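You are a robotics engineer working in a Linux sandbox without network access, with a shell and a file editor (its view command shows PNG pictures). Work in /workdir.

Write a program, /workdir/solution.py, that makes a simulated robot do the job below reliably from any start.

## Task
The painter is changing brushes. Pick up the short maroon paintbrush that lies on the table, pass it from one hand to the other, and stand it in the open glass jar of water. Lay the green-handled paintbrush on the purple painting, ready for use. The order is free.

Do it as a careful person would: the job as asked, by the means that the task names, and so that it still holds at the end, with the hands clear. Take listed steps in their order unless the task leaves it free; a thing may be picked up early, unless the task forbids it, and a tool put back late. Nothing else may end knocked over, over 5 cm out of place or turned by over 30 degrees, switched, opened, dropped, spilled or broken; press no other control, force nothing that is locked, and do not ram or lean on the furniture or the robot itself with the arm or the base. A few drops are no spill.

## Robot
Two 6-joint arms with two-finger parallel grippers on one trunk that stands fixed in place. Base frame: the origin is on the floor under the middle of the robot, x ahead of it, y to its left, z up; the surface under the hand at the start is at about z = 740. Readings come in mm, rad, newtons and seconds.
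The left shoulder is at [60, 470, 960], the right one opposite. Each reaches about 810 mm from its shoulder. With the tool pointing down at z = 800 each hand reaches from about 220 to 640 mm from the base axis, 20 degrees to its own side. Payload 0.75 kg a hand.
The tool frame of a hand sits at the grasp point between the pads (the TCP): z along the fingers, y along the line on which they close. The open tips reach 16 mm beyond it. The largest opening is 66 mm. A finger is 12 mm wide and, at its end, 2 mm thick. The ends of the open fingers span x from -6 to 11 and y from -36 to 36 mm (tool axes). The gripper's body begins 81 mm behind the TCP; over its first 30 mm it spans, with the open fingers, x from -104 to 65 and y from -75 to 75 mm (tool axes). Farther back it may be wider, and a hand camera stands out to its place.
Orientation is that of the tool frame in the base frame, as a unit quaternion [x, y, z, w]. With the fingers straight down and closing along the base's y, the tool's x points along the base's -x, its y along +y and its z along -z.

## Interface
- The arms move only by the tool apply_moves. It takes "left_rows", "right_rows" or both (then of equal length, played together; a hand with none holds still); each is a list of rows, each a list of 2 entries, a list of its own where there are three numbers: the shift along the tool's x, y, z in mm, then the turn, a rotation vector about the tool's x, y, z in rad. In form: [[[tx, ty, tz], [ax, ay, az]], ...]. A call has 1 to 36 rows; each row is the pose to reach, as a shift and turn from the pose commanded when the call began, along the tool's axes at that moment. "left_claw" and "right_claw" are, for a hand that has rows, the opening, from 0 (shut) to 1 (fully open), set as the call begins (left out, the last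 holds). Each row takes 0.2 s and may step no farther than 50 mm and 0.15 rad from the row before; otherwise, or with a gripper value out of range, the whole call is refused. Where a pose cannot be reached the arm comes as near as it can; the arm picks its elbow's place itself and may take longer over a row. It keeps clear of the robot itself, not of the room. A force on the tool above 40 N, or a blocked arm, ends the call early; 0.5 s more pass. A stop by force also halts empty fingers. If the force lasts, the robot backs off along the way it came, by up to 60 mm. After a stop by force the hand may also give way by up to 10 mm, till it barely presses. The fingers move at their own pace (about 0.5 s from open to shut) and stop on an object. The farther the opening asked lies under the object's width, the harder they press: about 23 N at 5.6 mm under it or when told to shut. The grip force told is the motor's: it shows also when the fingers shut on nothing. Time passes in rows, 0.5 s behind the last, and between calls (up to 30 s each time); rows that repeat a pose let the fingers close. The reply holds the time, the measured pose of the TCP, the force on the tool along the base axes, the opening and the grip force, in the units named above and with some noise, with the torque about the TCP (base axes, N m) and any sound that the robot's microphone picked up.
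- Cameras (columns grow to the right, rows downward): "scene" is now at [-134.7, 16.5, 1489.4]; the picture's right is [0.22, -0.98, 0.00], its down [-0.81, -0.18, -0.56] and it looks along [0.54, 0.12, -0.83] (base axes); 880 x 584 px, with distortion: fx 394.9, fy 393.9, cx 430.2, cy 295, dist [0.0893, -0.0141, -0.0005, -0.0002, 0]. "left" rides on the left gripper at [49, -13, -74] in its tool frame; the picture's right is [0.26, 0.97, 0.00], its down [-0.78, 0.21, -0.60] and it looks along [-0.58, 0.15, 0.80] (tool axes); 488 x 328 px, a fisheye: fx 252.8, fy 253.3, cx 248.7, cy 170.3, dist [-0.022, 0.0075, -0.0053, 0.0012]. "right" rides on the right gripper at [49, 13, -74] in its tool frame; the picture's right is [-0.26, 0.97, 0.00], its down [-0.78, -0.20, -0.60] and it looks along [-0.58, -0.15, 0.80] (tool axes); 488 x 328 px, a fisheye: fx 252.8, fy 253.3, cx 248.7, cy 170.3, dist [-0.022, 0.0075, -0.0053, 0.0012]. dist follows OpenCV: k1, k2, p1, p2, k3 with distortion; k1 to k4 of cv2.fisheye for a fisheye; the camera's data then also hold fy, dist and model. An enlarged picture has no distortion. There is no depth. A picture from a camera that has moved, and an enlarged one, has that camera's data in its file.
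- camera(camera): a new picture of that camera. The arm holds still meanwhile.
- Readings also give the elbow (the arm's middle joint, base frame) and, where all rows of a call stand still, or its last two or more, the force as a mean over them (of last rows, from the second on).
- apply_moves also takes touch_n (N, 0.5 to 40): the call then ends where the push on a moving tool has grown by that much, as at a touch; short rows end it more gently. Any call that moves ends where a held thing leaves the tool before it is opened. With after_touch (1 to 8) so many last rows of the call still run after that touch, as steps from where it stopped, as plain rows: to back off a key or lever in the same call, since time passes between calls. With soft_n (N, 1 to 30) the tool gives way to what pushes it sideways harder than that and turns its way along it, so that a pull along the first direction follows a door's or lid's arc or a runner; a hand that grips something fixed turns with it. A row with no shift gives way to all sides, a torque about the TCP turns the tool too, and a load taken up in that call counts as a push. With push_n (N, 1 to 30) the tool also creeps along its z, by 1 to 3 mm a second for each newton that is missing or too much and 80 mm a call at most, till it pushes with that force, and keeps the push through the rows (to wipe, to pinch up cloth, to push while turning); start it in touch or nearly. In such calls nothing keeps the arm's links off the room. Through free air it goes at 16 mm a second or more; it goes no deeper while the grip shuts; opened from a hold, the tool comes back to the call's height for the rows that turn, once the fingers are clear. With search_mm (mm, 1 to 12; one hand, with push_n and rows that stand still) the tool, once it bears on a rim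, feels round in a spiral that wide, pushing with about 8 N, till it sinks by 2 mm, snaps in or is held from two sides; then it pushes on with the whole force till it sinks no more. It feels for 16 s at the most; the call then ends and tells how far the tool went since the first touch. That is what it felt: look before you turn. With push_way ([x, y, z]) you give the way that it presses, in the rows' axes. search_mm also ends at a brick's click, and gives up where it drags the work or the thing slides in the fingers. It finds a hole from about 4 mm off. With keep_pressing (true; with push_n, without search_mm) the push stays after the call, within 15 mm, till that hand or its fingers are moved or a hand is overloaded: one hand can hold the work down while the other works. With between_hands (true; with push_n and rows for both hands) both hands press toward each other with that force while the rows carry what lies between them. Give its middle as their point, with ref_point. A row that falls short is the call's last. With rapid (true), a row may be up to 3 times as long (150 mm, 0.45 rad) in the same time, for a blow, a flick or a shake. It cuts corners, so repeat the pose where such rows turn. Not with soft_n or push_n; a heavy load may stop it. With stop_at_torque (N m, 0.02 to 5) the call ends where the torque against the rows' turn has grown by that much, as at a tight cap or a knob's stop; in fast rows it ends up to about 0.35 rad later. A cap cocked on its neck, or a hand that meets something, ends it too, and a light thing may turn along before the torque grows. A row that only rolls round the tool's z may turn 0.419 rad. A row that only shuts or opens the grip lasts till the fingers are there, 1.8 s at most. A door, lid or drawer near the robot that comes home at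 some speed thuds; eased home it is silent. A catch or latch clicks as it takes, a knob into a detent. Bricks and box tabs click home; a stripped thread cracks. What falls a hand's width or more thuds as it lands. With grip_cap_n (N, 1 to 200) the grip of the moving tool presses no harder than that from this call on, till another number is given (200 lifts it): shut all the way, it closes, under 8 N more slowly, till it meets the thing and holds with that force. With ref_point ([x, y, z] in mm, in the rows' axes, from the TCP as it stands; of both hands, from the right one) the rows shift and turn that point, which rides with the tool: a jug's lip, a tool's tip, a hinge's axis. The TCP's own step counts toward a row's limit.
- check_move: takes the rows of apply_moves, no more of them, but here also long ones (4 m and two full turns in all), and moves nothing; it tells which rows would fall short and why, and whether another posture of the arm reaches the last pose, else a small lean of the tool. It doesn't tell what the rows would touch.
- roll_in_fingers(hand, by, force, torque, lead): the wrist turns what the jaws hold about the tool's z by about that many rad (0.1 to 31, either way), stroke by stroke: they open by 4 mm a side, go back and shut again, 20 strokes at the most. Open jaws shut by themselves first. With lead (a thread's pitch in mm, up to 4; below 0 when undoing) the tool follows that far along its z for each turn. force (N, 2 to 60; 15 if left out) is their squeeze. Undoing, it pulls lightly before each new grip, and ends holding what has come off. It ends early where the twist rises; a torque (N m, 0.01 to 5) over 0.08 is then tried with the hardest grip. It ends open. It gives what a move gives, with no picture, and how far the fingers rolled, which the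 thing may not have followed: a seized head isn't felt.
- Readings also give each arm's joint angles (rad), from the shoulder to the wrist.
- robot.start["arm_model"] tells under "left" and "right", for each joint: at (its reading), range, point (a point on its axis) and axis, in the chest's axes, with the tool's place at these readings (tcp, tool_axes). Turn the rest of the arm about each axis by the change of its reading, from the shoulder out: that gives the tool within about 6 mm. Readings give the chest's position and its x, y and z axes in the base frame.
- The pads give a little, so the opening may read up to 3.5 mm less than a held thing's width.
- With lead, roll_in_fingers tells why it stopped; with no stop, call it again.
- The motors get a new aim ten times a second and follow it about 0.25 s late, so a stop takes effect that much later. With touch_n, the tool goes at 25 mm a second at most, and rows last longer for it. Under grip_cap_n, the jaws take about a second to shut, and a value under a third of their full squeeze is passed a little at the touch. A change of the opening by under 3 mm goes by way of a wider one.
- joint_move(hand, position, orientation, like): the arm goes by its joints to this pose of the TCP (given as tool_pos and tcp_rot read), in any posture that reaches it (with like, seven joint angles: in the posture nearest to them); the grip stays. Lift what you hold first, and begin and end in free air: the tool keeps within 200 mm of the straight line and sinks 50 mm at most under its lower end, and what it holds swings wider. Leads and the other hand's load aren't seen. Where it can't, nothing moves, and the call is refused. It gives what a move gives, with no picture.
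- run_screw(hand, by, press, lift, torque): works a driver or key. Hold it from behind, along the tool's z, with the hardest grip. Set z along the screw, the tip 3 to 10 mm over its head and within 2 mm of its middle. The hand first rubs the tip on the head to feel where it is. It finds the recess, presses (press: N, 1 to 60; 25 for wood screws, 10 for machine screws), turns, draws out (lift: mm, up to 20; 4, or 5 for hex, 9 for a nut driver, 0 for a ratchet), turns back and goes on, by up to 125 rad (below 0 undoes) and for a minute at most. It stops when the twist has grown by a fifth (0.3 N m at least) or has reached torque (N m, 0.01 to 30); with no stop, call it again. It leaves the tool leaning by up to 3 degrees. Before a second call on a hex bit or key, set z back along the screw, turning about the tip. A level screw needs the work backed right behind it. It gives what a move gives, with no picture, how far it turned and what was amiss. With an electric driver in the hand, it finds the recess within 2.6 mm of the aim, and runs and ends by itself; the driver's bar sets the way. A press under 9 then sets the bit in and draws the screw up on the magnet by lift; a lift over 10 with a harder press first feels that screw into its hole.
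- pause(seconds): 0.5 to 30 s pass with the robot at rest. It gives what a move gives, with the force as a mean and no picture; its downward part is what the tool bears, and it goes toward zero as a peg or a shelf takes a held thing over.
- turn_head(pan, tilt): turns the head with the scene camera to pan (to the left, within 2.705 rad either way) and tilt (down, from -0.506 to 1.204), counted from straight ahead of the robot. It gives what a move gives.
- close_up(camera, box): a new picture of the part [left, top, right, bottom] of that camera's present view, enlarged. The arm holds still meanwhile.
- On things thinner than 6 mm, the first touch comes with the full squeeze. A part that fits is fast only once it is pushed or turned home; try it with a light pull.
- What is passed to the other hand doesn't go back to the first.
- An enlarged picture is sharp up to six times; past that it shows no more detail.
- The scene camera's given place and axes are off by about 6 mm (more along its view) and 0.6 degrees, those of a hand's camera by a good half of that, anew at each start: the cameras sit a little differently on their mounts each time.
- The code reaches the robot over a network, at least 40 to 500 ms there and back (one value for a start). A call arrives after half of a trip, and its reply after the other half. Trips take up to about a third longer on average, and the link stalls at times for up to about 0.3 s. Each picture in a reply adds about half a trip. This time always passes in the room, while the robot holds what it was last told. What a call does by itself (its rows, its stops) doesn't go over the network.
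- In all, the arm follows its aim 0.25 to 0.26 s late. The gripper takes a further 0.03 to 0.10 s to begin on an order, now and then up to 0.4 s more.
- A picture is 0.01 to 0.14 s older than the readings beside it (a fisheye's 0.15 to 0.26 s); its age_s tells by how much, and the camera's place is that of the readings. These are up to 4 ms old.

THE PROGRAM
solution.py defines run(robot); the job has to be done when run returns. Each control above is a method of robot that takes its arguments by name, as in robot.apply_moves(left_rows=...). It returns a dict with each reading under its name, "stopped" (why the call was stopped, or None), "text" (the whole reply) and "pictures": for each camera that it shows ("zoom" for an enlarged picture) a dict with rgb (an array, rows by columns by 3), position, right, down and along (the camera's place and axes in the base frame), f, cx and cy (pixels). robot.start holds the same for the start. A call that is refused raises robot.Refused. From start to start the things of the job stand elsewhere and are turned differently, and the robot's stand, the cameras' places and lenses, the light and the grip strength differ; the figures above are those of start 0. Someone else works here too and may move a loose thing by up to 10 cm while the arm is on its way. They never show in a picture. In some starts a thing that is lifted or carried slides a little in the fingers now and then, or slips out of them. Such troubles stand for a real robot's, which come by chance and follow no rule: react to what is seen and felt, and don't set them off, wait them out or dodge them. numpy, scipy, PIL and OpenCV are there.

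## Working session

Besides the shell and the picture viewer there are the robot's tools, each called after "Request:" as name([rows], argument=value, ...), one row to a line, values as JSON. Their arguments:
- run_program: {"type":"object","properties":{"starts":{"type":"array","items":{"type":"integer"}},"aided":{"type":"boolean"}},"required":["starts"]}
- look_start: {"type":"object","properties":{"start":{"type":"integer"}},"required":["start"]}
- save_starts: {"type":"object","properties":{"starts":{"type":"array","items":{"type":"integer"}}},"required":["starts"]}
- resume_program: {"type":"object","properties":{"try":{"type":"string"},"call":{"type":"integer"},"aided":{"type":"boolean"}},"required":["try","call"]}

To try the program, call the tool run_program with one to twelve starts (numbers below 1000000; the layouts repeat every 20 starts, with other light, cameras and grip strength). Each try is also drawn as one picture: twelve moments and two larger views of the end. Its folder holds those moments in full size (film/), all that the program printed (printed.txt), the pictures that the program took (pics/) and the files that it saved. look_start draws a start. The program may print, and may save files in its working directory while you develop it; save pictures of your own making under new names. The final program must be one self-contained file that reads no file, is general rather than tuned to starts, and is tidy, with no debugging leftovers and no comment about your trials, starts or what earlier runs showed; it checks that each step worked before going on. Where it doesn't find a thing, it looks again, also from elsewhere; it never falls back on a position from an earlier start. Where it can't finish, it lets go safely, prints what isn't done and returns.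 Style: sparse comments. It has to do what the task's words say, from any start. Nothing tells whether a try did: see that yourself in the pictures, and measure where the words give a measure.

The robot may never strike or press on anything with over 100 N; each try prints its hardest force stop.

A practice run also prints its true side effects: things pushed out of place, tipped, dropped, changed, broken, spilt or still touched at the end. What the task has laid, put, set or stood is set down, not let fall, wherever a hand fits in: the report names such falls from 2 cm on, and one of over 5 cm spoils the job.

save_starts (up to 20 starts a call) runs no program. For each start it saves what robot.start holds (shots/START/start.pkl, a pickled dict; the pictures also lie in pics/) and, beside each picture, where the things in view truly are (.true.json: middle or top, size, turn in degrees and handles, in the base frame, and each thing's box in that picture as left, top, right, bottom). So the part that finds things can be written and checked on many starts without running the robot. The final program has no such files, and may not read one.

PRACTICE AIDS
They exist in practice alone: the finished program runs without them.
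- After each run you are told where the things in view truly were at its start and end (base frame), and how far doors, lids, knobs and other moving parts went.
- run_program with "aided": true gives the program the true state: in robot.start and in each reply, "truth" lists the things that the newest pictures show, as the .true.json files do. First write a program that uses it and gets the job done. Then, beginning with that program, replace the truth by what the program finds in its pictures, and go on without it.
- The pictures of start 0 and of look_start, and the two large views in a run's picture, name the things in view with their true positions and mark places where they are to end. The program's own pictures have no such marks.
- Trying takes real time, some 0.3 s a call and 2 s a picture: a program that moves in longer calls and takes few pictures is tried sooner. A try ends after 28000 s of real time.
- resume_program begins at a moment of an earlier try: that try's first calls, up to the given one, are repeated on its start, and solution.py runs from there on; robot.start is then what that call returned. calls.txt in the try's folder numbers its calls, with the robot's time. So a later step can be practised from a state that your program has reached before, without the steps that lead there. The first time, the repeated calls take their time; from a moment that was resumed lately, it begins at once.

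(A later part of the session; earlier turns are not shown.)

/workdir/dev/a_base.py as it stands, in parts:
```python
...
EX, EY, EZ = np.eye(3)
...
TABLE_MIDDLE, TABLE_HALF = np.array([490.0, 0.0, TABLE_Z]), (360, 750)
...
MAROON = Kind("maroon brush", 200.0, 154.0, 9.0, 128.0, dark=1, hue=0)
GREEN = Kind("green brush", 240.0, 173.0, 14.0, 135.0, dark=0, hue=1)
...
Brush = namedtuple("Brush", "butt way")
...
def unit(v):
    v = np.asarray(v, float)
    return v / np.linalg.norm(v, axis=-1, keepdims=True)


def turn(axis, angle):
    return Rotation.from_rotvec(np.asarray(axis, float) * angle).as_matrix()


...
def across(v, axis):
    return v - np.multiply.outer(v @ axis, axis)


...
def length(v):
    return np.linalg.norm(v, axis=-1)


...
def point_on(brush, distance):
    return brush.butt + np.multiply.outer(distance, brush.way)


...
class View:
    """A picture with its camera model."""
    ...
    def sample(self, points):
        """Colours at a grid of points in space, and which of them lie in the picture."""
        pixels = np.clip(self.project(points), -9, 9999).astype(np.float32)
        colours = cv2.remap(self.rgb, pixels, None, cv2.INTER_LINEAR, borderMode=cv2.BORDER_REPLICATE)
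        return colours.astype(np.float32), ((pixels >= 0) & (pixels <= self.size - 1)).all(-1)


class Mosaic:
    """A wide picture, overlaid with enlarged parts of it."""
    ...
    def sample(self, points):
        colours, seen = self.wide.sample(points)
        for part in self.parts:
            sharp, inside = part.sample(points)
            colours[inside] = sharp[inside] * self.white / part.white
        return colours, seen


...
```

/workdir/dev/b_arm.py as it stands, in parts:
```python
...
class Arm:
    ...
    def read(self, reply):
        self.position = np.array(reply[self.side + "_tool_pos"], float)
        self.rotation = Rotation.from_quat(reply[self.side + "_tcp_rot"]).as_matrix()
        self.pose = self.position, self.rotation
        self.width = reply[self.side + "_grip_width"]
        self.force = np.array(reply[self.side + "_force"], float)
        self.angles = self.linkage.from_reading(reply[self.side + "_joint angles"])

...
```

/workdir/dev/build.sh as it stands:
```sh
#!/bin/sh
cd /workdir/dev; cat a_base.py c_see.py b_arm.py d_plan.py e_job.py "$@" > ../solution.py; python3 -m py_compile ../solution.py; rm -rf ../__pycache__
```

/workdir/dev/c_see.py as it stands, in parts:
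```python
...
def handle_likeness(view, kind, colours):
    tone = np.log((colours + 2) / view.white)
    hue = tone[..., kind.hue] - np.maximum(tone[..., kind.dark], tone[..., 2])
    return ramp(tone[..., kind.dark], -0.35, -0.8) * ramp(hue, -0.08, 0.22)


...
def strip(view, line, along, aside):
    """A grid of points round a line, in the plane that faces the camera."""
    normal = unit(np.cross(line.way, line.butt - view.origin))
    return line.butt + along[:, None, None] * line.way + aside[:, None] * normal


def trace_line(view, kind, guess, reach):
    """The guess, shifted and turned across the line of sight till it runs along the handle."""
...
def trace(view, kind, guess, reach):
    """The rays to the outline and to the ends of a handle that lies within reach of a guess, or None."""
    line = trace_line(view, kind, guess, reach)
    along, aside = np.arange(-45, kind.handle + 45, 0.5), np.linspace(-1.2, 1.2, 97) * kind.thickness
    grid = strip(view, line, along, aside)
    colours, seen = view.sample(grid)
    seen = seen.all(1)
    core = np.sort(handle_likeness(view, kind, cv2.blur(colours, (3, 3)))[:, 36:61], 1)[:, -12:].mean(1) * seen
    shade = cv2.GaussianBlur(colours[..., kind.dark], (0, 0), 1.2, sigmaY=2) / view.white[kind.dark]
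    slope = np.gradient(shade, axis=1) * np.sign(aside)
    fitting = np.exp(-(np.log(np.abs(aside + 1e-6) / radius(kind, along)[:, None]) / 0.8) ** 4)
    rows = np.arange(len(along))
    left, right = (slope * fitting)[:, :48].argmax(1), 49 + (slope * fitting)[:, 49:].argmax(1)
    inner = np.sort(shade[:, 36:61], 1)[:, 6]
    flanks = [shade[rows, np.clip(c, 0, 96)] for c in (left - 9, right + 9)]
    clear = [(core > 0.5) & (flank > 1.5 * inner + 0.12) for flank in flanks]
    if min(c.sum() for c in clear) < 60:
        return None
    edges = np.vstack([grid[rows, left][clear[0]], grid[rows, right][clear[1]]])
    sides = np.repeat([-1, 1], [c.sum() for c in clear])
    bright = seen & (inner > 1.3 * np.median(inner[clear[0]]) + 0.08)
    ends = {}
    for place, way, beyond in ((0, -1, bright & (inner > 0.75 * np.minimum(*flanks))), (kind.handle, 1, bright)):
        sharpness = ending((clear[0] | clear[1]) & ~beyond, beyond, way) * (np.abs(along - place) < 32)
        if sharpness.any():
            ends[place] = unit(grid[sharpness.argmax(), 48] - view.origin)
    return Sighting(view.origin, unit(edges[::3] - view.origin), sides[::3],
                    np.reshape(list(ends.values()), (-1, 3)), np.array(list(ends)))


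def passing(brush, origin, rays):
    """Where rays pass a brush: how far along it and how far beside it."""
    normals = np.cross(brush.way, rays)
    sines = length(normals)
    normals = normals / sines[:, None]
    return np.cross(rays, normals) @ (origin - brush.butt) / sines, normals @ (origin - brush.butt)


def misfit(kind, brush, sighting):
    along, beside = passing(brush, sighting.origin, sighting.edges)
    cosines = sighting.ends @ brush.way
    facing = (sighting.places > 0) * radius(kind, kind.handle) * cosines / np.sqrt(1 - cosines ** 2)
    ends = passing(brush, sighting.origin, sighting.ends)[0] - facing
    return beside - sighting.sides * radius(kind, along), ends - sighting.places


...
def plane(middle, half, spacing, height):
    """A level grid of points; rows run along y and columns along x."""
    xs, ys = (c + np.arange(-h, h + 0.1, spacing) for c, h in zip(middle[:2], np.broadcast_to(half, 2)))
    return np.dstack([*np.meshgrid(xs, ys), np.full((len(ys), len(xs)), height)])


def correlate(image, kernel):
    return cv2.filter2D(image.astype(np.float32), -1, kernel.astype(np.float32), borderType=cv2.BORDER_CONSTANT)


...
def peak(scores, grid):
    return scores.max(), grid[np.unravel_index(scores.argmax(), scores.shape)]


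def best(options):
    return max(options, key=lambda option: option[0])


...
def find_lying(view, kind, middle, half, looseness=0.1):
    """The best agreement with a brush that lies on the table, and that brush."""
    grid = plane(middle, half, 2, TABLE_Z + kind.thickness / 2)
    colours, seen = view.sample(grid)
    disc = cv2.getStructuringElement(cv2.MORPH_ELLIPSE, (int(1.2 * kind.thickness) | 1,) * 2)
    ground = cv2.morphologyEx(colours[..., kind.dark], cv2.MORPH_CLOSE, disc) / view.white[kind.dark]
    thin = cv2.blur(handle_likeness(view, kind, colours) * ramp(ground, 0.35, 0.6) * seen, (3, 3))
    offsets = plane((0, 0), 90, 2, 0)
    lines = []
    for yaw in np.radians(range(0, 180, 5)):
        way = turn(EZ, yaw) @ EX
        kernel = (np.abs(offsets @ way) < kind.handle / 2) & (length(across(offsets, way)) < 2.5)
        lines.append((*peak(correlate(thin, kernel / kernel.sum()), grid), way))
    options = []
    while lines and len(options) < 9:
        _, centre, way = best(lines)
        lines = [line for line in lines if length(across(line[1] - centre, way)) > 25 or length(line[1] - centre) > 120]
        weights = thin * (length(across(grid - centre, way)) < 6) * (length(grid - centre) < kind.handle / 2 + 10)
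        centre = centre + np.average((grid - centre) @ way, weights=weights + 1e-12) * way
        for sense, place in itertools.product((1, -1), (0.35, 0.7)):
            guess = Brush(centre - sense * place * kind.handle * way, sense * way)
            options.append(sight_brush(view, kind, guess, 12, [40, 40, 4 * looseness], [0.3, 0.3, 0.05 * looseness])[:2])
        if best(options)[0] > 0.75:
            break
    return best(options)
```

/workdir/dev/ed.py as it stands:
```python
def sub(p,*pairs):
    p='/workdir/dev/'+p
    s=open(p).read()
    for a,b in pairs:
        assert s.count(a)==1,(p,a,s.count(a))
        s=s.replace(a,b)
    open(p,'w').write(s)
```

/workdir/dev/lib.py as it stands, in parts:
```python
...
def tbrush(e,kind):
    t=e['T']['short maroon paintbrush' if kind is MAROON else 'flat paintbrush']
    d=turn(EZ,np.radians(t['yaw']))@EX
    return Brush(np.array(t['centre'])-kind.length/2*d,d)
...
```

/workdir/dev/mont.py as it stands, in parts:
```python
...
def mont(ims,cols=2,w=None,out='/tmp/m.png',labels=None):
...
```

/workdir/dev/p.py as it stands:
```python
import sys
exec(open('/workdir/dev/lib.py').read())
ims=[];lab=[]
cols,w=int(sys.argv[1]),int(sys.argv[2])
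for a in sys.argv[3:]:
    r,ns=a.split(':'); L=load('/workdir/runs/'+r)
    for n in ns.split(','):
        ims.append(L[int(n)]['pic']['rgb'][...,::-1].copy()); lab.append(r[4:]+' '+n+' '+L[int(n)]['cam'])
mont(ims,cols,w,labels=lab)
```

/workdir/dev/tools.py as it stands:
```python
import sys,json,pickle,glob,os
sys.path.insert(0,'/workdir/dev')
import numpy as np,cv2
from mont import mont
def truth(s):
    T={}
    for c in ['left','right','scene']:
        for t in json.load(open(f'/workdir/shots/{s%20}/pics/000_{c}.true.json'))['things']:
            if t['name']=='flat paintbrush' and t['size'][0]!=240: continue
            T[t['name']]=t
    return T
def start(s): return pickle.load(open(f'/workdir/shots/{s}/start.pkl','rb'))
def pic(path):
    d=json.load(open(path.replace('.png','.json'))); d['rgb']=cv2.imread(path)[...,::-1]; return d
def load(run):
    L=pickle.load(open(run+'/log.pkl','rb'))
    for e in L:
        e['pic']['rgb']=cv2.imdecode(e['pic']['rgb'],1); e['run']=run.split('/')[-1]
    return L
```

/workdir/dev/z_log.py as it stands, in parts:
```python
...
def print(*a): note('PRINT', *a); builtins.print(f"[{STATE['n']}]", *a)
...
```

View /tmp/m.png

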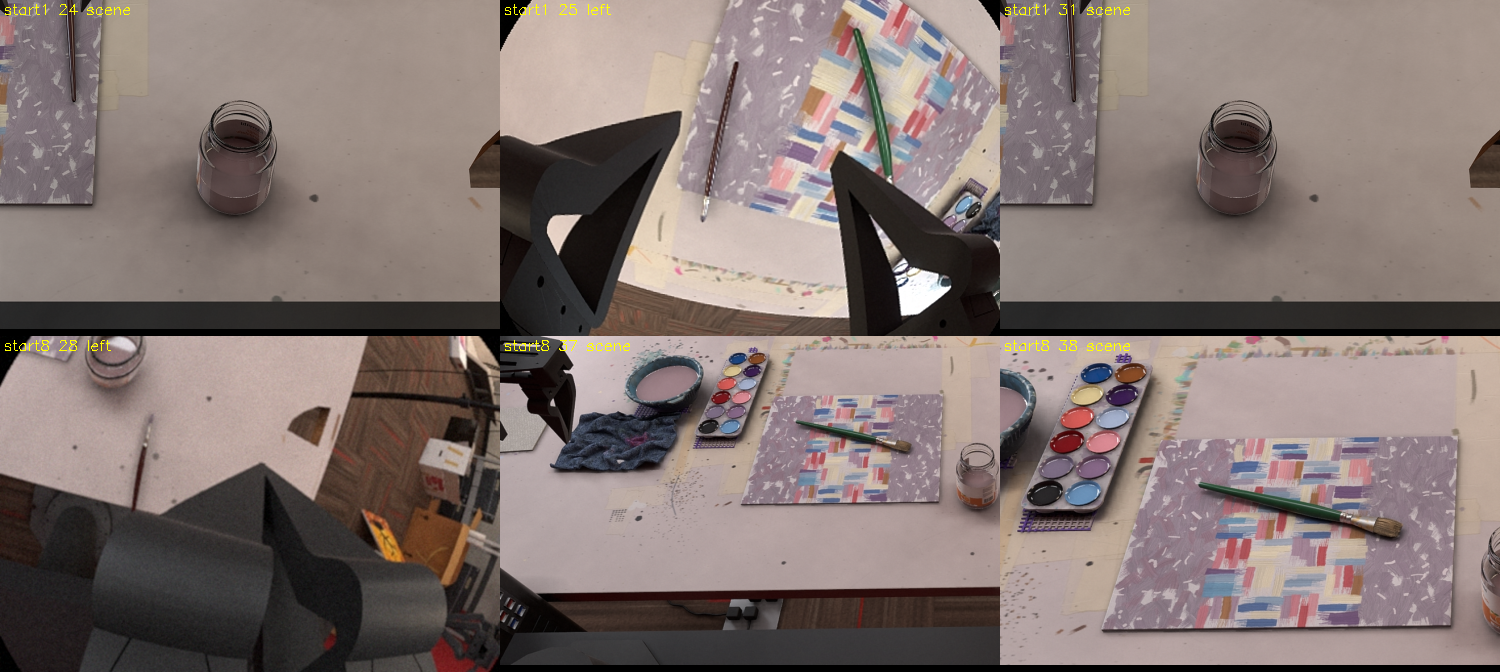

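```bash
cd /workdir; python3 dev/p.py 2 750 011_start1:26 011_start8:29,30,34; ls runs/011_start8/film; python3 - <<'E'
import json,glob
seen={}
for s in (0,1,2,6,8,17,13,11,18):
    T={}
    for c in ['left','right','scene']:
        for t in json.load(open(f'/workdir/shots/{s}/pics/000_{c}.true.json'))['things']: T[t['name']]=t
    print(s,[(n,[round(v) for v in t.get('centre',t.get('top'))],t.get('size')) for n,t in T.items() if 'pot' not in n and 'paintbrush' not in n and 'jar' not in n and (n not in seen or 'canvas' in n)])
    seen.update(T)
E
```

```text
00_0s.png
01_27s.png
02_50s.png
03_84s.png
04_106s.png
05_140s.png
06_175s.png
07_230s.png
08_282s.png
09_384s.png
10_450s.png
11_519s.png
0 [('painted canvas panel', [460, 230, 742], [283.0, 349.0, 4.0]), ('paint palette', [596, 488, 748], [256.0, 89.0, 14.0]), ('lid', [650, -150, 747], [61.0, 61.0, 14.0])]
1 [('painted canvas panel', [460, 230, 742], [283.0, 349.0, 4.0])]
2 [('painted canvas panel', [560, 230, 742], [283.0, 349.0, 4.0]), ('paint rag', [567, 680, 749], None)]
6 [('painted canvas panel', [460, 230, 742], [283.0, 349.0, 4.0]), ('rinse bowl', [591, 613, 766], [151.0, 135.0, 48.0])]
8 [('painted canvas panel', [610, 230, 742], [283.0, 349.0, 4.0])]
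17 [('painted canvas panel', [460, 230, 742], [283.0, 349.0, 4.0])]
13 [('painted canvas panel', [523, -127, 742], [283.0, 349.0, 4.0])]
11 [('painted canvas panel', [510, 230, 742], [283.0, 349.0, 4.0])]
18 [('painted canvas panel', [510, 230, 742], [283.0, 349.0, 4.0])]
```

View /tmp/m.png

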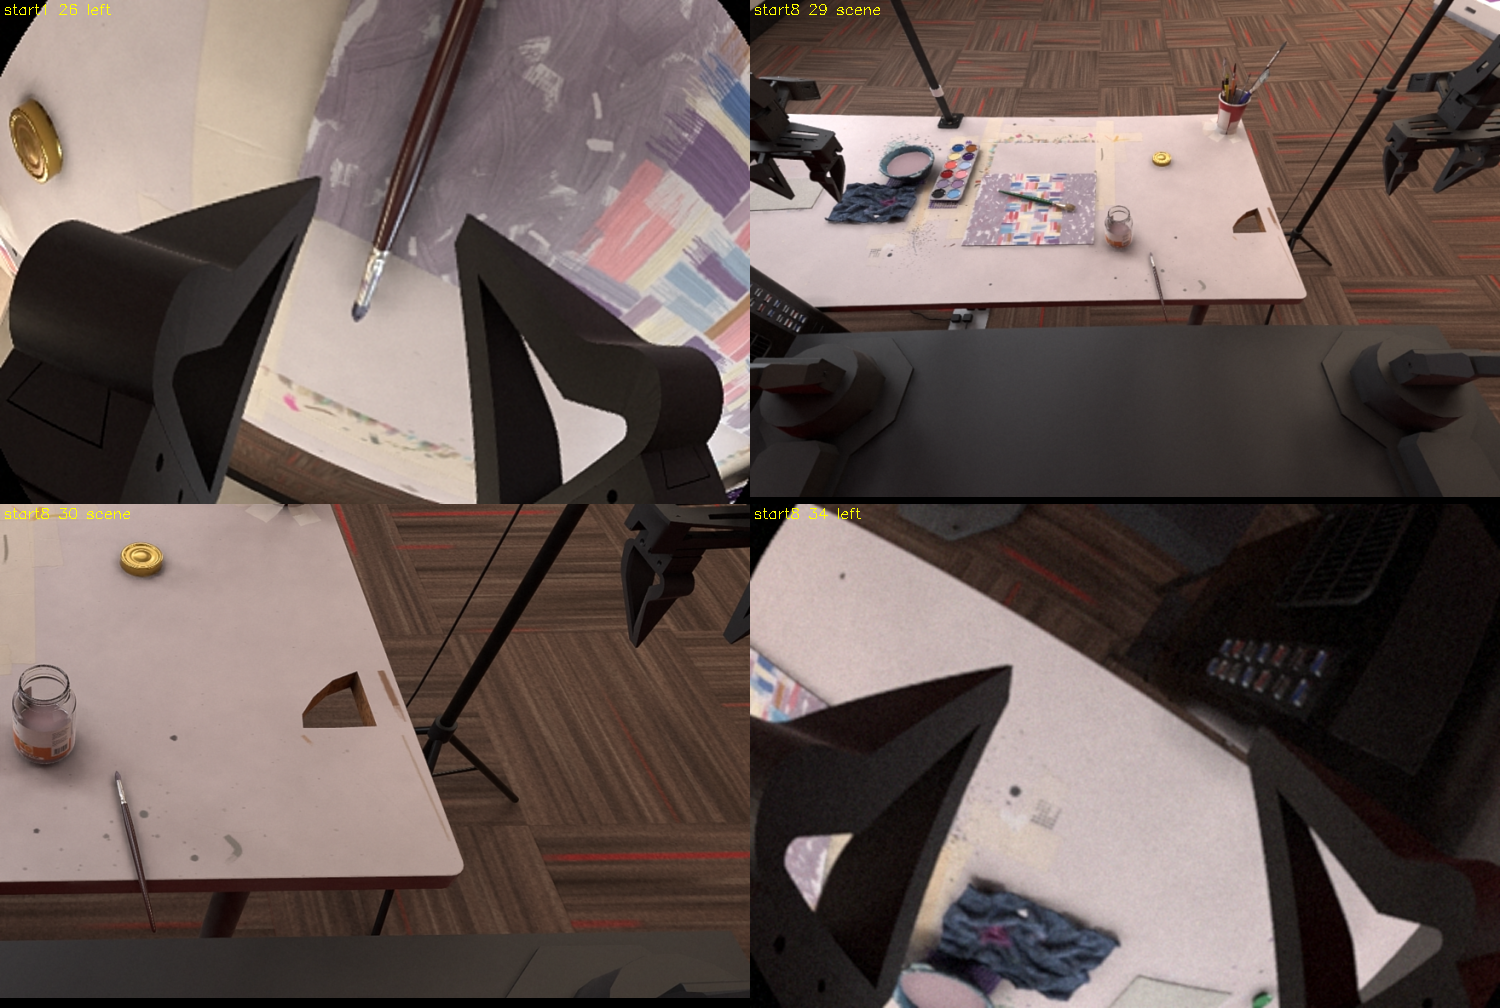

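View /workdir/runs/011_start8/film.png

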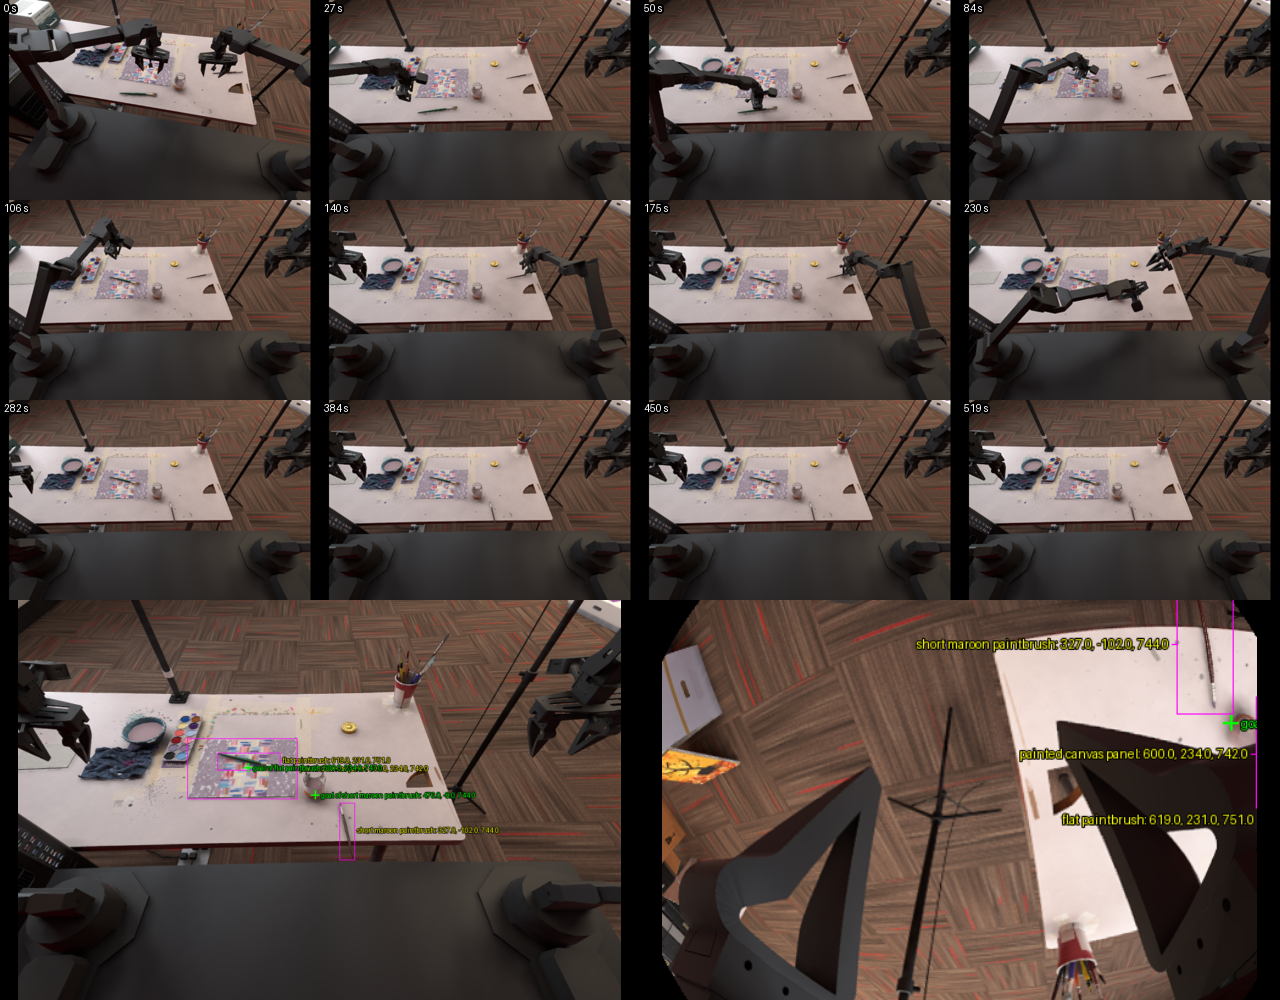

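```bash
cd /workdir; cat >> dev/lib.py <<'E'
_L={}
def vw(r,n):
    if r not in _L: _L.clear(); _L[r]=load('/workdir/runs/'+r)
    e=_L[r][n]; v=View(e['pic'])
    if e['cam']!='scene': p,R,w,o=e[e['cam']]; v.origin=p+R@o
    return v
def B(b,w): return Brush(np.array(b,float),unit(w))
E
cat > /tmp/a.py <<'E'
exec(open('/workdir/dev/lib.py').read())
ims=[]
def dbg(v,kind,g,reach):
    line=trace_line(v,kind,g,reach); print(line)
    along, aside = np.arange(-45, kind.handle + 45, 0.5), np.linspace(-1.2, 1.2, 97) * kind.thickness
    c,seen=v.sample(strip(v,line,along,aside)); lk=handle_likeness(v,kind,cv2.blur(c,(3,3)))
    ims.append(np.hstack([c[...,::-1],np.dstack([lk*255]*3)]).astype(np.uint8).transpose(1,0,2))
    print(v.white); 
    for r in (280,340): print(c[r,::4].T.astype(int))
    print(sight_brush(v,kind,g,reach,[15,15,1],[.1,.1,.01])[:2])
dbg(vw('011_start1',26),MAROON,B([442.1,79,750.9],[99.6,9,-1.7]),28)
r='011_start8'; M=Mosaic(vw(r,29),[vw(r,30),vw(r,31)])
dbg(M,MAROON,B([236,-110,744.5],[99,12,0]),28)
sb=sight_brush
def sight_brush(*a):
    r=sb(*a); print(a[2].butt,a[2].way,'->',round(r[0],2),r[1], r[2] and r[2].places); return r
find_lying(M,MAROON,TABLE_MIDDLE,TABLE_HALF)
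mont(ims,1,1200)
E
python3 /tmp/a.py
```

```text
Brush(butt=array([442. ,  80. , 750.8]), way=array([ 1. ,  0.1, -0. ]))
[209. 192. 182.]
[[109 107 101 102 101  96  87  86  77  50  58  64  71  92  79  52  47  77  80  79  80  88  97 100 104]
 [ 94  94  88  90  89  85  79  77  59  23  30  39  51  78  62  29  24  64  71  72  72  77  84  88  91]
 [ 98  97  92  94  93  88  81  79  59  21  26  35  51  76  60  28  24  65  74  75  75  81  90  93  96]]
[[122 124 123 122 116 104  94  91  93  61  85  89  53  70  73  60 127  56  69  92  87  90  99 111 107]
 [109 110 109 109 104  93  85  83  79  40  63  67  30  50  55  47 124  45  56  84  81  82  90 101  96]
 [113 114 115 113 108  97  87  86  80  37  56  59  26  49  54  50 132  51  56  85  83  85  93 103 100]]
(0.0, None)
Brush(butt=array([ 236.5, -113.9,  745.3]), way=array([1. , 0.1, 0. ]))
[212. 191. 188.]
[[173 172 167 163 155 150 145 149 121  70  69  69  96 125 104  77  63  85 123 132 134 144 155 165 174]
 [154 155 150 147 139 134 130 134 105  51  47  47  78 112  90  60  43  66 109 118 121 130 139 149 157]
 [153 151 149 144 137 132 128 132 102  47  44  44  78 114  92  61  44  67 108 116 120 128 138 147 154]]
[[181 176 172 165 156 152 149 147 136 101  93  77  69 114 126 100  99  68  82 130 134 136 143 154 166]
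 [162 156 154 147 141 137 135 132 117  78  71  54  48  97 111  86  84  51  65 117 119 121 128 137 149]
 [159 154 153 145 138 136 133 130 114  74  67  51  48 101 118  91  87  51  63 115 118 121 127 136 147]]
(np.float64(0.4800501870273993), Brush(butt=array([ 238.6, -114.3,  744.5]), way=array([1. , 0.1, 0. ])))
[593.1 129.  744.5] [0.3 1.  0. ] -> 0.12 Brush(butt=array([593.8, 141.5, 744.5]), way=array([0.3, 1. , 0. ])) []
[579.2  77.  744.5] [0.3 1.  0. ] -> 0.08 Brush(butt=array([580.2,  53.7, 744.5]), way=array([ 0.2,  1. , -0. ])) []
[621.  233.2 744.5] [-0.3 -1.  -0. ] -> 0.08 Brush(butt=array([630.4, 265.6, 744.5]), way=array([-0.3, -1. , -0. ])) []
[635.  285.2 744.5] [-0.3 -1.  -0. ] -> 0.2 Brush(butt=array([637.4, 302.3, 744.5]), way=array([-0.2, -1. ,  0. ])) [154.]
[ 489.  -668.6  744.5] [1.  0.1 0. ] -> 0.0 None None
[ 435.3 -673.3  744.5] [1.  0.1 0. ] -> 0.0 None None
[ 596.4 -659.2  744.5] [-1.  -0.1 -0. ] -> 0.0 None None
[ 650.1 -654.5  744.5] [-1.  -0.1 -0. ] -> 0.0 None None
[811.6 520.8 744.5] [-1.   0.3  0. ] -> 0.0 None None
[863.6 506.9 744.5] [-1.   0.3  0. ] -> 0.0 None None
[707.4 548.7 744.5] [ 1.  -0.3 -0. ] -> 0.0 None None
[655.4 562.7 744.5] [ 1.  -0.3 -0. ] -> 0.0 None None
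```

View /tmp/m.png

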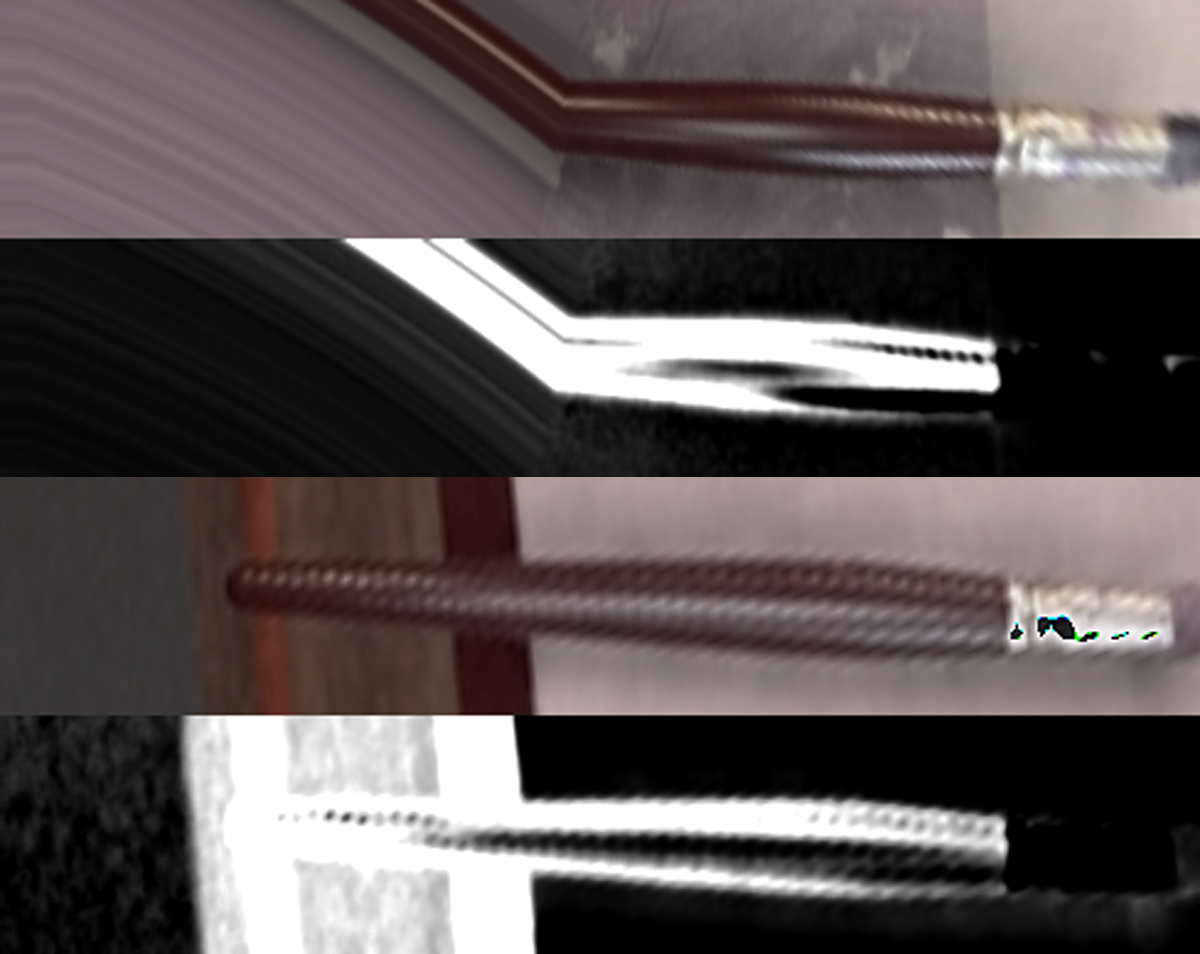

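```bash
cd /workdir; cp dev/c_see.py /tmp/c_old.py; python3 - <<'E'
exec(open('dev/ed.py').read())
sub('c_see.py',
("flank > 1.5 * inner + 0.12","flank > 1.45 * inner + 0.07"),
('''    offsets = plane((0, 0), 90, 2, 0)
    lines = []
    for yaw in np.radians(range(0, 180, 5)):
        way = turn(EZ, yaw) @ EX
        kernel = (np.abs(offsets @ way) < kind.handle / 2) & (length(across(offsets, way)) < 2.5)
        lines.append((*peak(correlate(thin, kernel / kernel.sum()), grid), way))
    options = []
    while lines and len(options) < 9:
        _, centre, way = best(lines)
        lines = [line for line in lines if length(across(line[1] - centre, way)) > 25 or length(line[1] - centre) > 120]
        weights = thin * (length(across(grid - centre, way)) < 6) * (length(grid - centre) < kind.handle / 2 + 10)
''','''    offsets = plane((0, 0), 90, 2, 0)
    ways = np.array([turn(EZ, yaw) @ EX for yaw in np.radians(range(0, 180, 5))])
    kernels = [(np.abs(offsets @ way) < 0.4 * kind.handle) & (length(across(offsets, way)) < 2.5) for way in ways]
    lines = np.array([correlate(thin, kernel / kernel.sum()) for kernel in kernels])
    strengths, headings = lines.max(0), ways[lines.argmax(0)]
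    options = []
    for _ in range(10):
        centre, way = peak(strengths, grid)[1], peak(strengths, headings)[1]
        beside, distance = length(across(grid - centre, way)), length(grid - centre)
        strengths[(beside < 25) & (distance < 120)] = 0
        weights = thin * (beside < 6) * (distance < kind.handle / 2 + 10)
'''))
E
cat > /tmp/reg.py <<'E'
import sys
exec(open('/workdir/dev/lib.py').read())
import re
from multiprocessing import Pool
cv2.setNumThreads(1)
sb=sight_brush; REC=[]
def sight_brush(*a):
    r=sb(*a)
    if r[1] is not None: REC.append(r)
    return (min(r[0],.74),)+r[1:]
def work(r):
    r=r.split('/')[-1]; vw(r,0); L=_L[r]; out=[]
    sur=[i for i,e in enumerate(L) if e['cam']=='scene' and e['pic'].get('dist') is not None]
    e={'T':truth(int(r.split('start')[1]))}
    jobs=[]
    M=lambda i:Mosaic(vw(r,i),[vw(r,i+1),vw(r,i+2)])
    if 'flat paintbrush' in e['T']: jobs.append(('S0',M(sur[0]),GREEN,tbrush(e,GREEN),TABLE_MIDDLE,TABLE_HALF,.1))
    jobs.append(('S1',M(sur[1]),MAROON,tbrush(e,MAROON),TABLE_MIDDLE,TABLE_HALF,.1))
    if r=='011_start8':
        jobs+=[('Sx',M(i),MAROON,B([236,-110,744.5],[99,12,0]),TABLE_MIDDLE,TABLE_HALF,.1) for i in sur[2:4]]
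        jobs+=[('Hx',vw(r,34),MAROON,B([236,-110,744.5],[99,12,0]),np.array([300,570,0]),300,.1)]
    for tag,v,k,t,m,h,lo in jobs:
        REC.clear(); find_lying(v,k,m,h,lo)
        for s,b,S in REC:
            near=length(point_on(b,k.handle/2)-point_on(t,k.handle/2))<45 and abs(b.way@t.way)>.95
            online=length(across(point_on(b,k.handle/2)-t.butt,t.way))<30 and length(b.butt-t.butt)<300
            beside,ends=misfit(k,b,S); along=passing(b,S.origin,S.edges)[0]
            o=np.exp(-(beside/(0.06*k.thickness))**2)*(np.abs(along/k.handle-.5)<.52)*1.5/k.handle
            c=v.sample(strip(v,b,np.arange(0,k.handle,2.),np.linspace(-.25,.25,7)*k.thickness))[0]
            out.append((r,tag,k.name[0],'true' if near and b.way@t.way>0 else 'line' if online else 'false',s,o[S.sides<0].sum(),o[S.sides>0].sum(),list(S.places[np.abs(ends)<7]),handle_likeness(v,k,c).mean(),b.butt))
    return out
R=sorted(glob.glob('/workdir/runs/009*')+glob.glob('/workdir/runs/01[01]*'))
res=sum(Pool(2).map(work,R),[]); pickle.dump(res,open('/tmp/reg.pkl','wb'))
import collections
G=collections.defaultdict(list)
for x in res: G[x[:3]].append(x)
for k,xs in G.items():
    f=lambda c:(lambda y:f"{y[4]:.2f}({y[5]:.2f},{y[6]:.2f},e{len(y[7])},l{y[8]:.2f})" if y else '-')(max([x for x in xs if x[3]==c],key=lambda x:x[4],default=None))
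    print(k[0][4:],*k[1:],'T',f('true'),'L',f('line'),'F',f('false'))
E
time python3 /tmp/reg.py
```

```text
start41 S0 g T 0.62(0.53,0.76,e1,l0.78) L 0.34(0.32,0.27,e1,l0.74) F -
start41 S1 m T 0.96(0.95,0.95,e2,l0.75) L 0.32(0.13,0.41,e1,l0.68) F 0.20(0.14,0.10,e1,l0.39)
start42 S0 g T 0.86(0.95,0.70,e2,l0.88) L 0.49(0.09,0.64,e2,l0.83) F -
start42 S1 m T 0.91(0.90,0.87,e2,l0.86) L 0.34(0.17,0.43,e1,l0.82) F 0.18(0.08,0.12,e1,l0.39)
start47 S0 g T 0.83(0.64,0.92,e2,l0.84) L 0.45(0.69,0.19,e1,l0.76) F -
start47 S1 m T 0.94(0.94,0.92,e2,l0.70) L 0.39(0.26,0.46,e1,l0.59) F 0.20(0.21,0.30,e0,l0.42)
start40 S0 g T 0.70(0.97,0.28,e2,l0.91) L 0.51(0.03,0.74,e2,l0.84) F -
start40 S1 m T 0.91(0.90,0.88,e2,l0.77) L 0.41(0.29,0.49,e1,l0.67) F 0.34(0.11,0.48,e1,l0.90)
start43 S0 g T 0.69(0.34,0.88,e2,l0.88) L 0.49(0.72,0.00,e2,l0.81) F -
start43 S1 m T 0.79(0.91,0.81,e1,l0.83) L 0.33(0.14,0.44,e1,l0.75) F 0.20(0.14,0.12,e1,l0.36)
start44 S0 g T 0.71(0.33,0.95,e2,l0.87) L 0.48(0.70,0.00,e2,l0.81) F -
start44 S1 m T 0.99(0.99,0.99,e2,l0.90) L 0.43(0.54,0.53,e0,l0.52) F 0.18(0.16,0.05,e1,l0.35)
start45 S0 g T 0.69(0.42,0.82,e2,l0.88) L 0.51(0.69,0.08,e2,l0.80) F -
start45 S1 m T 0.94(0.93,0.92,e2,l0.74) L 0.39(0.15,0.58,e1,l0.69) F 0.16(0.09,0.07,e1,l0.37)
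start46 S0 g T 0.66(0.82,0.33,e2,l0.92) L 0.44(0.01,0.59,e2,l0.86) F -
start46 S1 m T 0.92(0.89,0.90,e2,l0.73) L 0.37(0.15,0.53,e1,l0.68) F 0.35(0.25,0.38,e1,l0.46)
start48 S0 g T 0.74(0.47,0.89,e2,l0.90) L 0.48(0.67,0.02,e2,l0.86) F -
start48 S1 m T 0.94(0.91,0.93,e2,l0.91) L 0.47(0.15,0.52,e2,l0.90) F -
start49 S0 g T 0.70(0.34,0.90,e2,l0.87) L 0.48(0.71,0.00,e2,l0.83) F -
start49 S1 m T 0.81(0.75,0.77,e2,l0.48) L 0.44(0.20,0.41,e2,l0.49) F 0.38(0.40,0.05,e2,l0.72)
start51 S0 g T 0.75(0.39,0.99,e2,l0.88) L 0.52(0.73,0.07,e2,l0.80) F -
start51 S1 m T 0.73(0.56,0.75,e2,l0.72) L 0.54(0.67,0.18,e2,l0.74) F 0.50(0.49,0.52,e1,l0.48)
start53 S0 g T 0.85(0.89,0.75,e2,l0.83) L 0.52(0.37,0.44,e2,l0.81) F -
start53 S1 m T 0.69(0.57,0.65,e2,l0.89) L 0.43(0.15,0.42,e2,l0.87) F 0.28(0.26,0.20,e1,l0.47)
start56 S0 g T 0.33(0.03,0.53,e1,l0.50) L 0.30(0.46,0.03,e1,l0.43) F -
start56 S1 m T 0.82(0.81,0.75,e2,l0.86) L 0.35(0.44,0.44,e0,l0.53) F 0.25(0.17,0.22,e1,l0.43)
start58 S0 g T 0.71(0.52,0.77,e2,l0.88) L 0.52(0.67,0.11,e2,l0.80) F -
start58 S1 m T 0.96(0.95,0.94,e2,l0.93) L 0.38(0.33,0.12,e2,l0.92) F 0.20(0.13,0.11,e1,l0.38)
start59 S0 g T 0.77(0.47,0.95,e2,l0.88) L 0.46(0.58,0.07,e2,l0.85) F -
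start59 S1 m T 0.90(0.89,0.87,e2,l0.86) L 0.35(0.45,0.44,e0,l0.45) F 0.20(0.10,0.16,e1,l0.36)
start1 S0 g T 0.67(0.58,0.86,e1,l0.80) L 0.41(0.77,0.00,e1,l0.73) F -
start1 S1 m T 0.94(0.93,0.93,e2,l0.79) L 0.32(0.12,0.43,e1,l0.71) F 0.17(0.07,0.09,e1,l0.40)
start10 S0 g T 0.70(0.92,0.33,e2,l0.90) L 0.47(0.00,0.67,e2,l0.80) F -
start10 S1 m T 0.94(0.93,0.92,e2,l0.88) L 0.31(0.11,0.40,e1,l0.81) F 0.21(0.14,0.13,e1,l0.32)
start12 S0 g T 0.73(0.37,0.96,e2,l0.86) L 0.48(0.71,0.00,e2,l0.80) F -
start12 S1 m T 0.94(0.94,0.92,e2,l0.89) L 0.42(0.11,0.44,e2,l0.86) F 0.32(0.06,0.50,e1,l0.63)
start14 S0 g T 0.70(0.40,0.85,e2,l0.87) L 0.51(0.76,0.02,e2,l0.81) F -
start14 S1 m T 0.91(0.89,0.89,e2,l0.61) L 0.36(0.21,0.44,e1,l0.60) F 0.21(0.06,0.22,e1,l0.50)
start15 S0 g T 0.86(0.69,0.96,e2,l0.87) L 0.52(0.72,0.09,e2,l0.79) F -
start15 S1 m T 0.91(0.88,0.89,e2,l0.60) L 0.50(0.23,0.50,e2,l0.60) F 0.36(0.64,0.26,e0,l0.87)
start17 S0 g T 0.74(0.97,0.37,e2,l0.92) L 0.49(0.00,0.73,e2,l0.84) F -
start17 S1 m T 0.95(0.95,0.94,e2,l0.87) L 0.34(0.49,0.12,e1,l0.82) F 0.25(0.27,0.11,e1,l0.31)
start2 S0 g T 0.88(0.95,0.76,e2,l0.87) L 0.37(0.06,0.61,e1,l0.83) F -
start2 S1 m T 0.94(0.94,0.90,e2,l0.85) L 0.36(0.24,0.40,e1,l0.79) F 0.23(0.23,0.09,e1,l0.50)
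start4 S0 g T 0.74(0.38,0.98,e2,l0.87) L 0.47(0.67,0.00,e2,l0.83) F -
start4 S1 m T 0.99(0.97,0.99,e2,l0.93) L 0.43(0.54,0.52,e0,l0.54) F 0.19(0.19,0.04,e1,l0.36)
start5 S0 g T 0.69(0.43,0.78,e2,l0.85) L 0.50(0.36,0.64,e1,l0.78) F -
start5 S1 m T 0.91(0.90,0.87,e2,l0.73) L 0.42(0.20,0.60,e1,l0.70) F 0.39(0.45,0.28,e1,l0.39)
start7 S0 g T 0.93(0.82,1.00,e2,l0.90) L 0.49(0.22,0.51,e2,l0.84) F -
start7 S1 m T 0.88(0.85,0.84,e2,l0.81) L 0.41(0.31,0.47,e1,l0.71) F 0.26(0.05,0.09,e2,l0.35)
start8 S0 g T 0.72(0.42,0.88,e2,l0.87) L 0.52(0.78,0.01,e2,l0.81) F -
start8 S1 m T 0.93(0.92,0.92,e2,l0.93) L 0.48(0.23,0.48,e2,l0.94) F 0.23(0.19,0.12,e1,l0.47)
start8 Sx m T 0.56(0.60,0.55,e1,l0.66) L 0.33(0.11,0.47,e1,l0.68) F 0.23(0.27,0.05,e1,l0.45)
start8 Hx m T - L - F 0.35(0.87,0.01,e0,l0.87)
start9 S0 g T 0.76(0.51,0.89,e2,l0.86) L 0.48(0.64,0.07,e2,l0.84) F -
start9 S1 m T 0.74(0.66,0.68,e2,l0.46) L 0.45(0.18,0.44,e2,l0.47) F 0.19(0.07,0.17,e1,l0.36)
real	3m7.459s
user	5m33.342s
sys	0m4.943s
```

```bash
cd /workdir; cat > /tmp/a.py <<'E'
exec(open('/workdir/dev/lib.py').read())
res=pickle.load(open('/tmp/reg.pkl','rb')); ims=[];lab=[]; seen=set()
for x in sorted(res,key=lambda x:-(.8*np.sqrt(x[5]*x[6])+.1*len(x[7]))):
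    if x[3]=='false' and x[0] not in seen and x[1]=='S1' and len(ims)<8:
        seen.add(x[0]); r=x[0]; vw(r,0); L=_L[r]
        i=[i for i,e in enumerate(L) if e['cam']=='scene' and e['pic'].get('dist') is not None][1]
        M=Mosaic(vw(r,i),[vw(r,i+1),vw(r,i+2)])
        im=np.clip(M.sample(plane(x[9],180,1,744.5))[0],0,255).astype(np.uint8)[...,::-1].copy(); cv2.circle(im,(180,180),8,(0,255,0),1)
        ims.append(im); lab.append(f"{r[4:]} {.8*np.sqrt(x[5]*x[6])+.1*len(x[7]):.2f} {x[9][:2].round()} l{x[8]:.2f}")
mont(ims,4,labels=lab)
E
python3 /tmp/a.py
```

```text
(no output)
```

View /tmp/m.png

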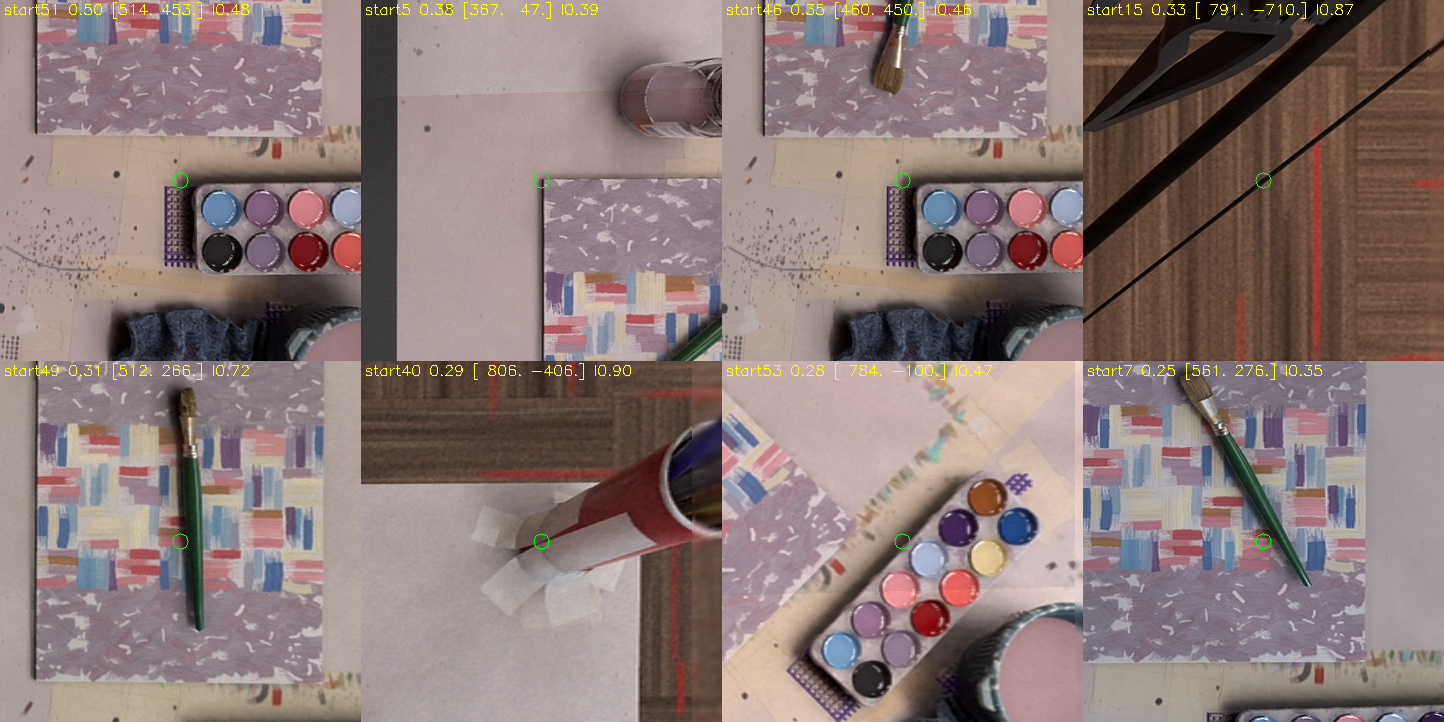

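```bash
cd /workdir; python3 - <<'E'
s=open('/tmp/reg.py').read()
s=s.replace("np.linspace(-.25,.25,7)*k.thickness))[0]","np.linspace(-.4,.4,9)*k.thickness))[0]; tone=np.log((cv2.blur(c,(1,3))+2)/v.white); hue=np.percentile((tone[...,k.hue]-np.maximum(tone[...,k.dark],tone[...,2])).max(1),60)")
s=s.replace("handle_likeness(v,k,c).mean()","hue")
s=s.replace("    if r=='011_start8':","""    for l in open('/workdir/runs/'+r+'/out.txt'):
        m=re.match(r'.*find_lying pic(\\d+) (.) -> \\(([\\d.]+) B\\(\\[(.*?)\\],\\[(.*?)\\]',l)
        if m and L[int(m[1])]['cam']!='scene' and float(m[3])>.4 and len(jobs)<5:
            t=B(m[4].split(),np.array(m[5].split(),float)); jobs.append(('H'+m[1],vw(r,int(m[1])),GREEN if m[2]=='g' else MAROON,t,point_on(t,80),210,1))
    if r=='011_start1': jobs+=[('Sx',M(sur[2]),MAROON,B([440,94,744.5],[99,9,0]),TABLE_MIDDLE,TABLE_HALF,.1)]
    if r=='011_start8':""")
s=s[:s.index('import collections')]
open('/tmp/reg.py','w').write(s)
open('/tmp/rep.py','w').write('''
import pickle,collections,numpy as np
res=pickle.load(open('/tmp/reg.pkl','rb')); G=collections.defaultdict(list)
sc=lambda x:.8*np.sqrt(x[5]*x[6])+.1*len(x[7])
for x in res: G[x[:3]].append(x)
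for cam in 'SH':
  for kind in 'mg':
    for c in ('true','line','false'):
        ys=[max([x for x in xs if x[3]==c],key=sc,default=None) for k,xs in G.items() if k[1][0]==cam and k[2]==kind]
        n=len(ys); ys=[y for y in ys if y]
        if not ys: continue
        ys.sort(key=sc,reverse=c!='true')
        print(cam,kind,c,len(ys),'/',n,'score',[f"{sc(y):.2f}/h{y[8]:.2f}" for y in ys[:8]],'hue',np.percentile([y[8] for y in ys],[0,10,50,90,100]).round(2))
''')
E
python3 /tmp/reg.py; python3 /tmp/rep.py
```

```text
S m true 29 / 29 score ['0.46/h0.58', '0.56/h0.35', '0.69/h0.74', '0.72/h0.46', '0.74/h0.22', '0.79/h0.57', '0.81/h0.24', '0.82/h0.61'] hue [0.22 0.41 0.61 0.69 0.79]
S m line 29 / 29 score ['0.48/h0.46', '0.47/h0.56', '0.47/h0.51', '0.47/h0.63', '0.43/h0.24', '0.43/h0.74', '0.43/h0.61', '0.42/h0.22'] hue [0.19 0.35 0.59 0.7  0.75]
S m false 28 / 29 score ['0.50/h0.12', '0.38/h0.17', '0.35/h0.10', '0.33/h0.68', '0.31/h0.37', '0.29/h0.89', '0.28/h0.10', '0.25/h0.14'] hue [0.04 0.08 0.13 0.46 0.89]
S g true 27 / 27 score ['0.20/h0.45', '0.61/h0.39', '0.61/h0.43', '0.62/h0.47', '0.64/h0.46', '0.64/h0.42', '0.64/h0.45', '0.65/h0.44'] hue [0.38 0.4  0.44 0.46 0.47]
S g line 27 / 27 score ['0.52/h0.41', '0.48/h0.45', '0.47/h0.40', '0.42/h0.45', '0.42/h0.46', '0.42/h0.45', '0.40/h0.41', '0.39/h0.40'] hue [0.37 0.4  0.43 0.46 0.47]
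H m true 29 / 30 score ['0.49/h0.33', '0.60/h0.12', '0.62/h0.15', '0.67/h0.21', '0.67/h0.40', '0.71/h0.69', '0.72/h0.27', '0.72/h0.18'] hue [0.12 0.19 0.35 0.55 0.83]
H m line 29 / 30 score ['0.53/h0.85', '0.51/h0.34', '0.50/h0.59', '0.49/h0.40', '0.48/h0.38', '0.47/h0.36', '0.45/h0.20', '0.45/h0.24'] hue [0.1  0.17 0.34 0.54 0.85]
H m false 21 / 30 score ['0.47/h0.29', '0.45/h0.22', '0.44/h0.21', '0.42/h0.42', '0.28/h0.13', '0.25/h0.31', '0.25/h0.24', '0.24/h0.39'] hue [-0.01  0.02  0.19  0.31  0.42]
H g true 35 / 35 score ['0.84/h0.38', '0.87/h0.35', '0.88/h0.36', '0.88/h0.41', '0.88/h0.37', '0.89/h0.37', '0.91/h0.42', '0.92/h0.40'] hue [0.35 0.37 0.41 0.44 0.46]
H g line 35 / 35 score ['0.59/h0.40', '0.59/h0.41', '0.57/h0.39', '0.55/h0.44', '0.55/h0.43', '0.52/h0.40', '0.50/h0.42', '0.50/h0.38'] hue [0.3  0.35 0.4  0.43 0.46]
H g false 20 / 35 score ['0.64/h0.38', '0.61/h0.38', '0.59/h0.42', '0.59/h0.45', '0.55/h0.39', '0.54/h0.38', '0.54/h0.40', '0.54/h0.39'] hue [0.03 0.31 0.38 0.45 0.45]
```

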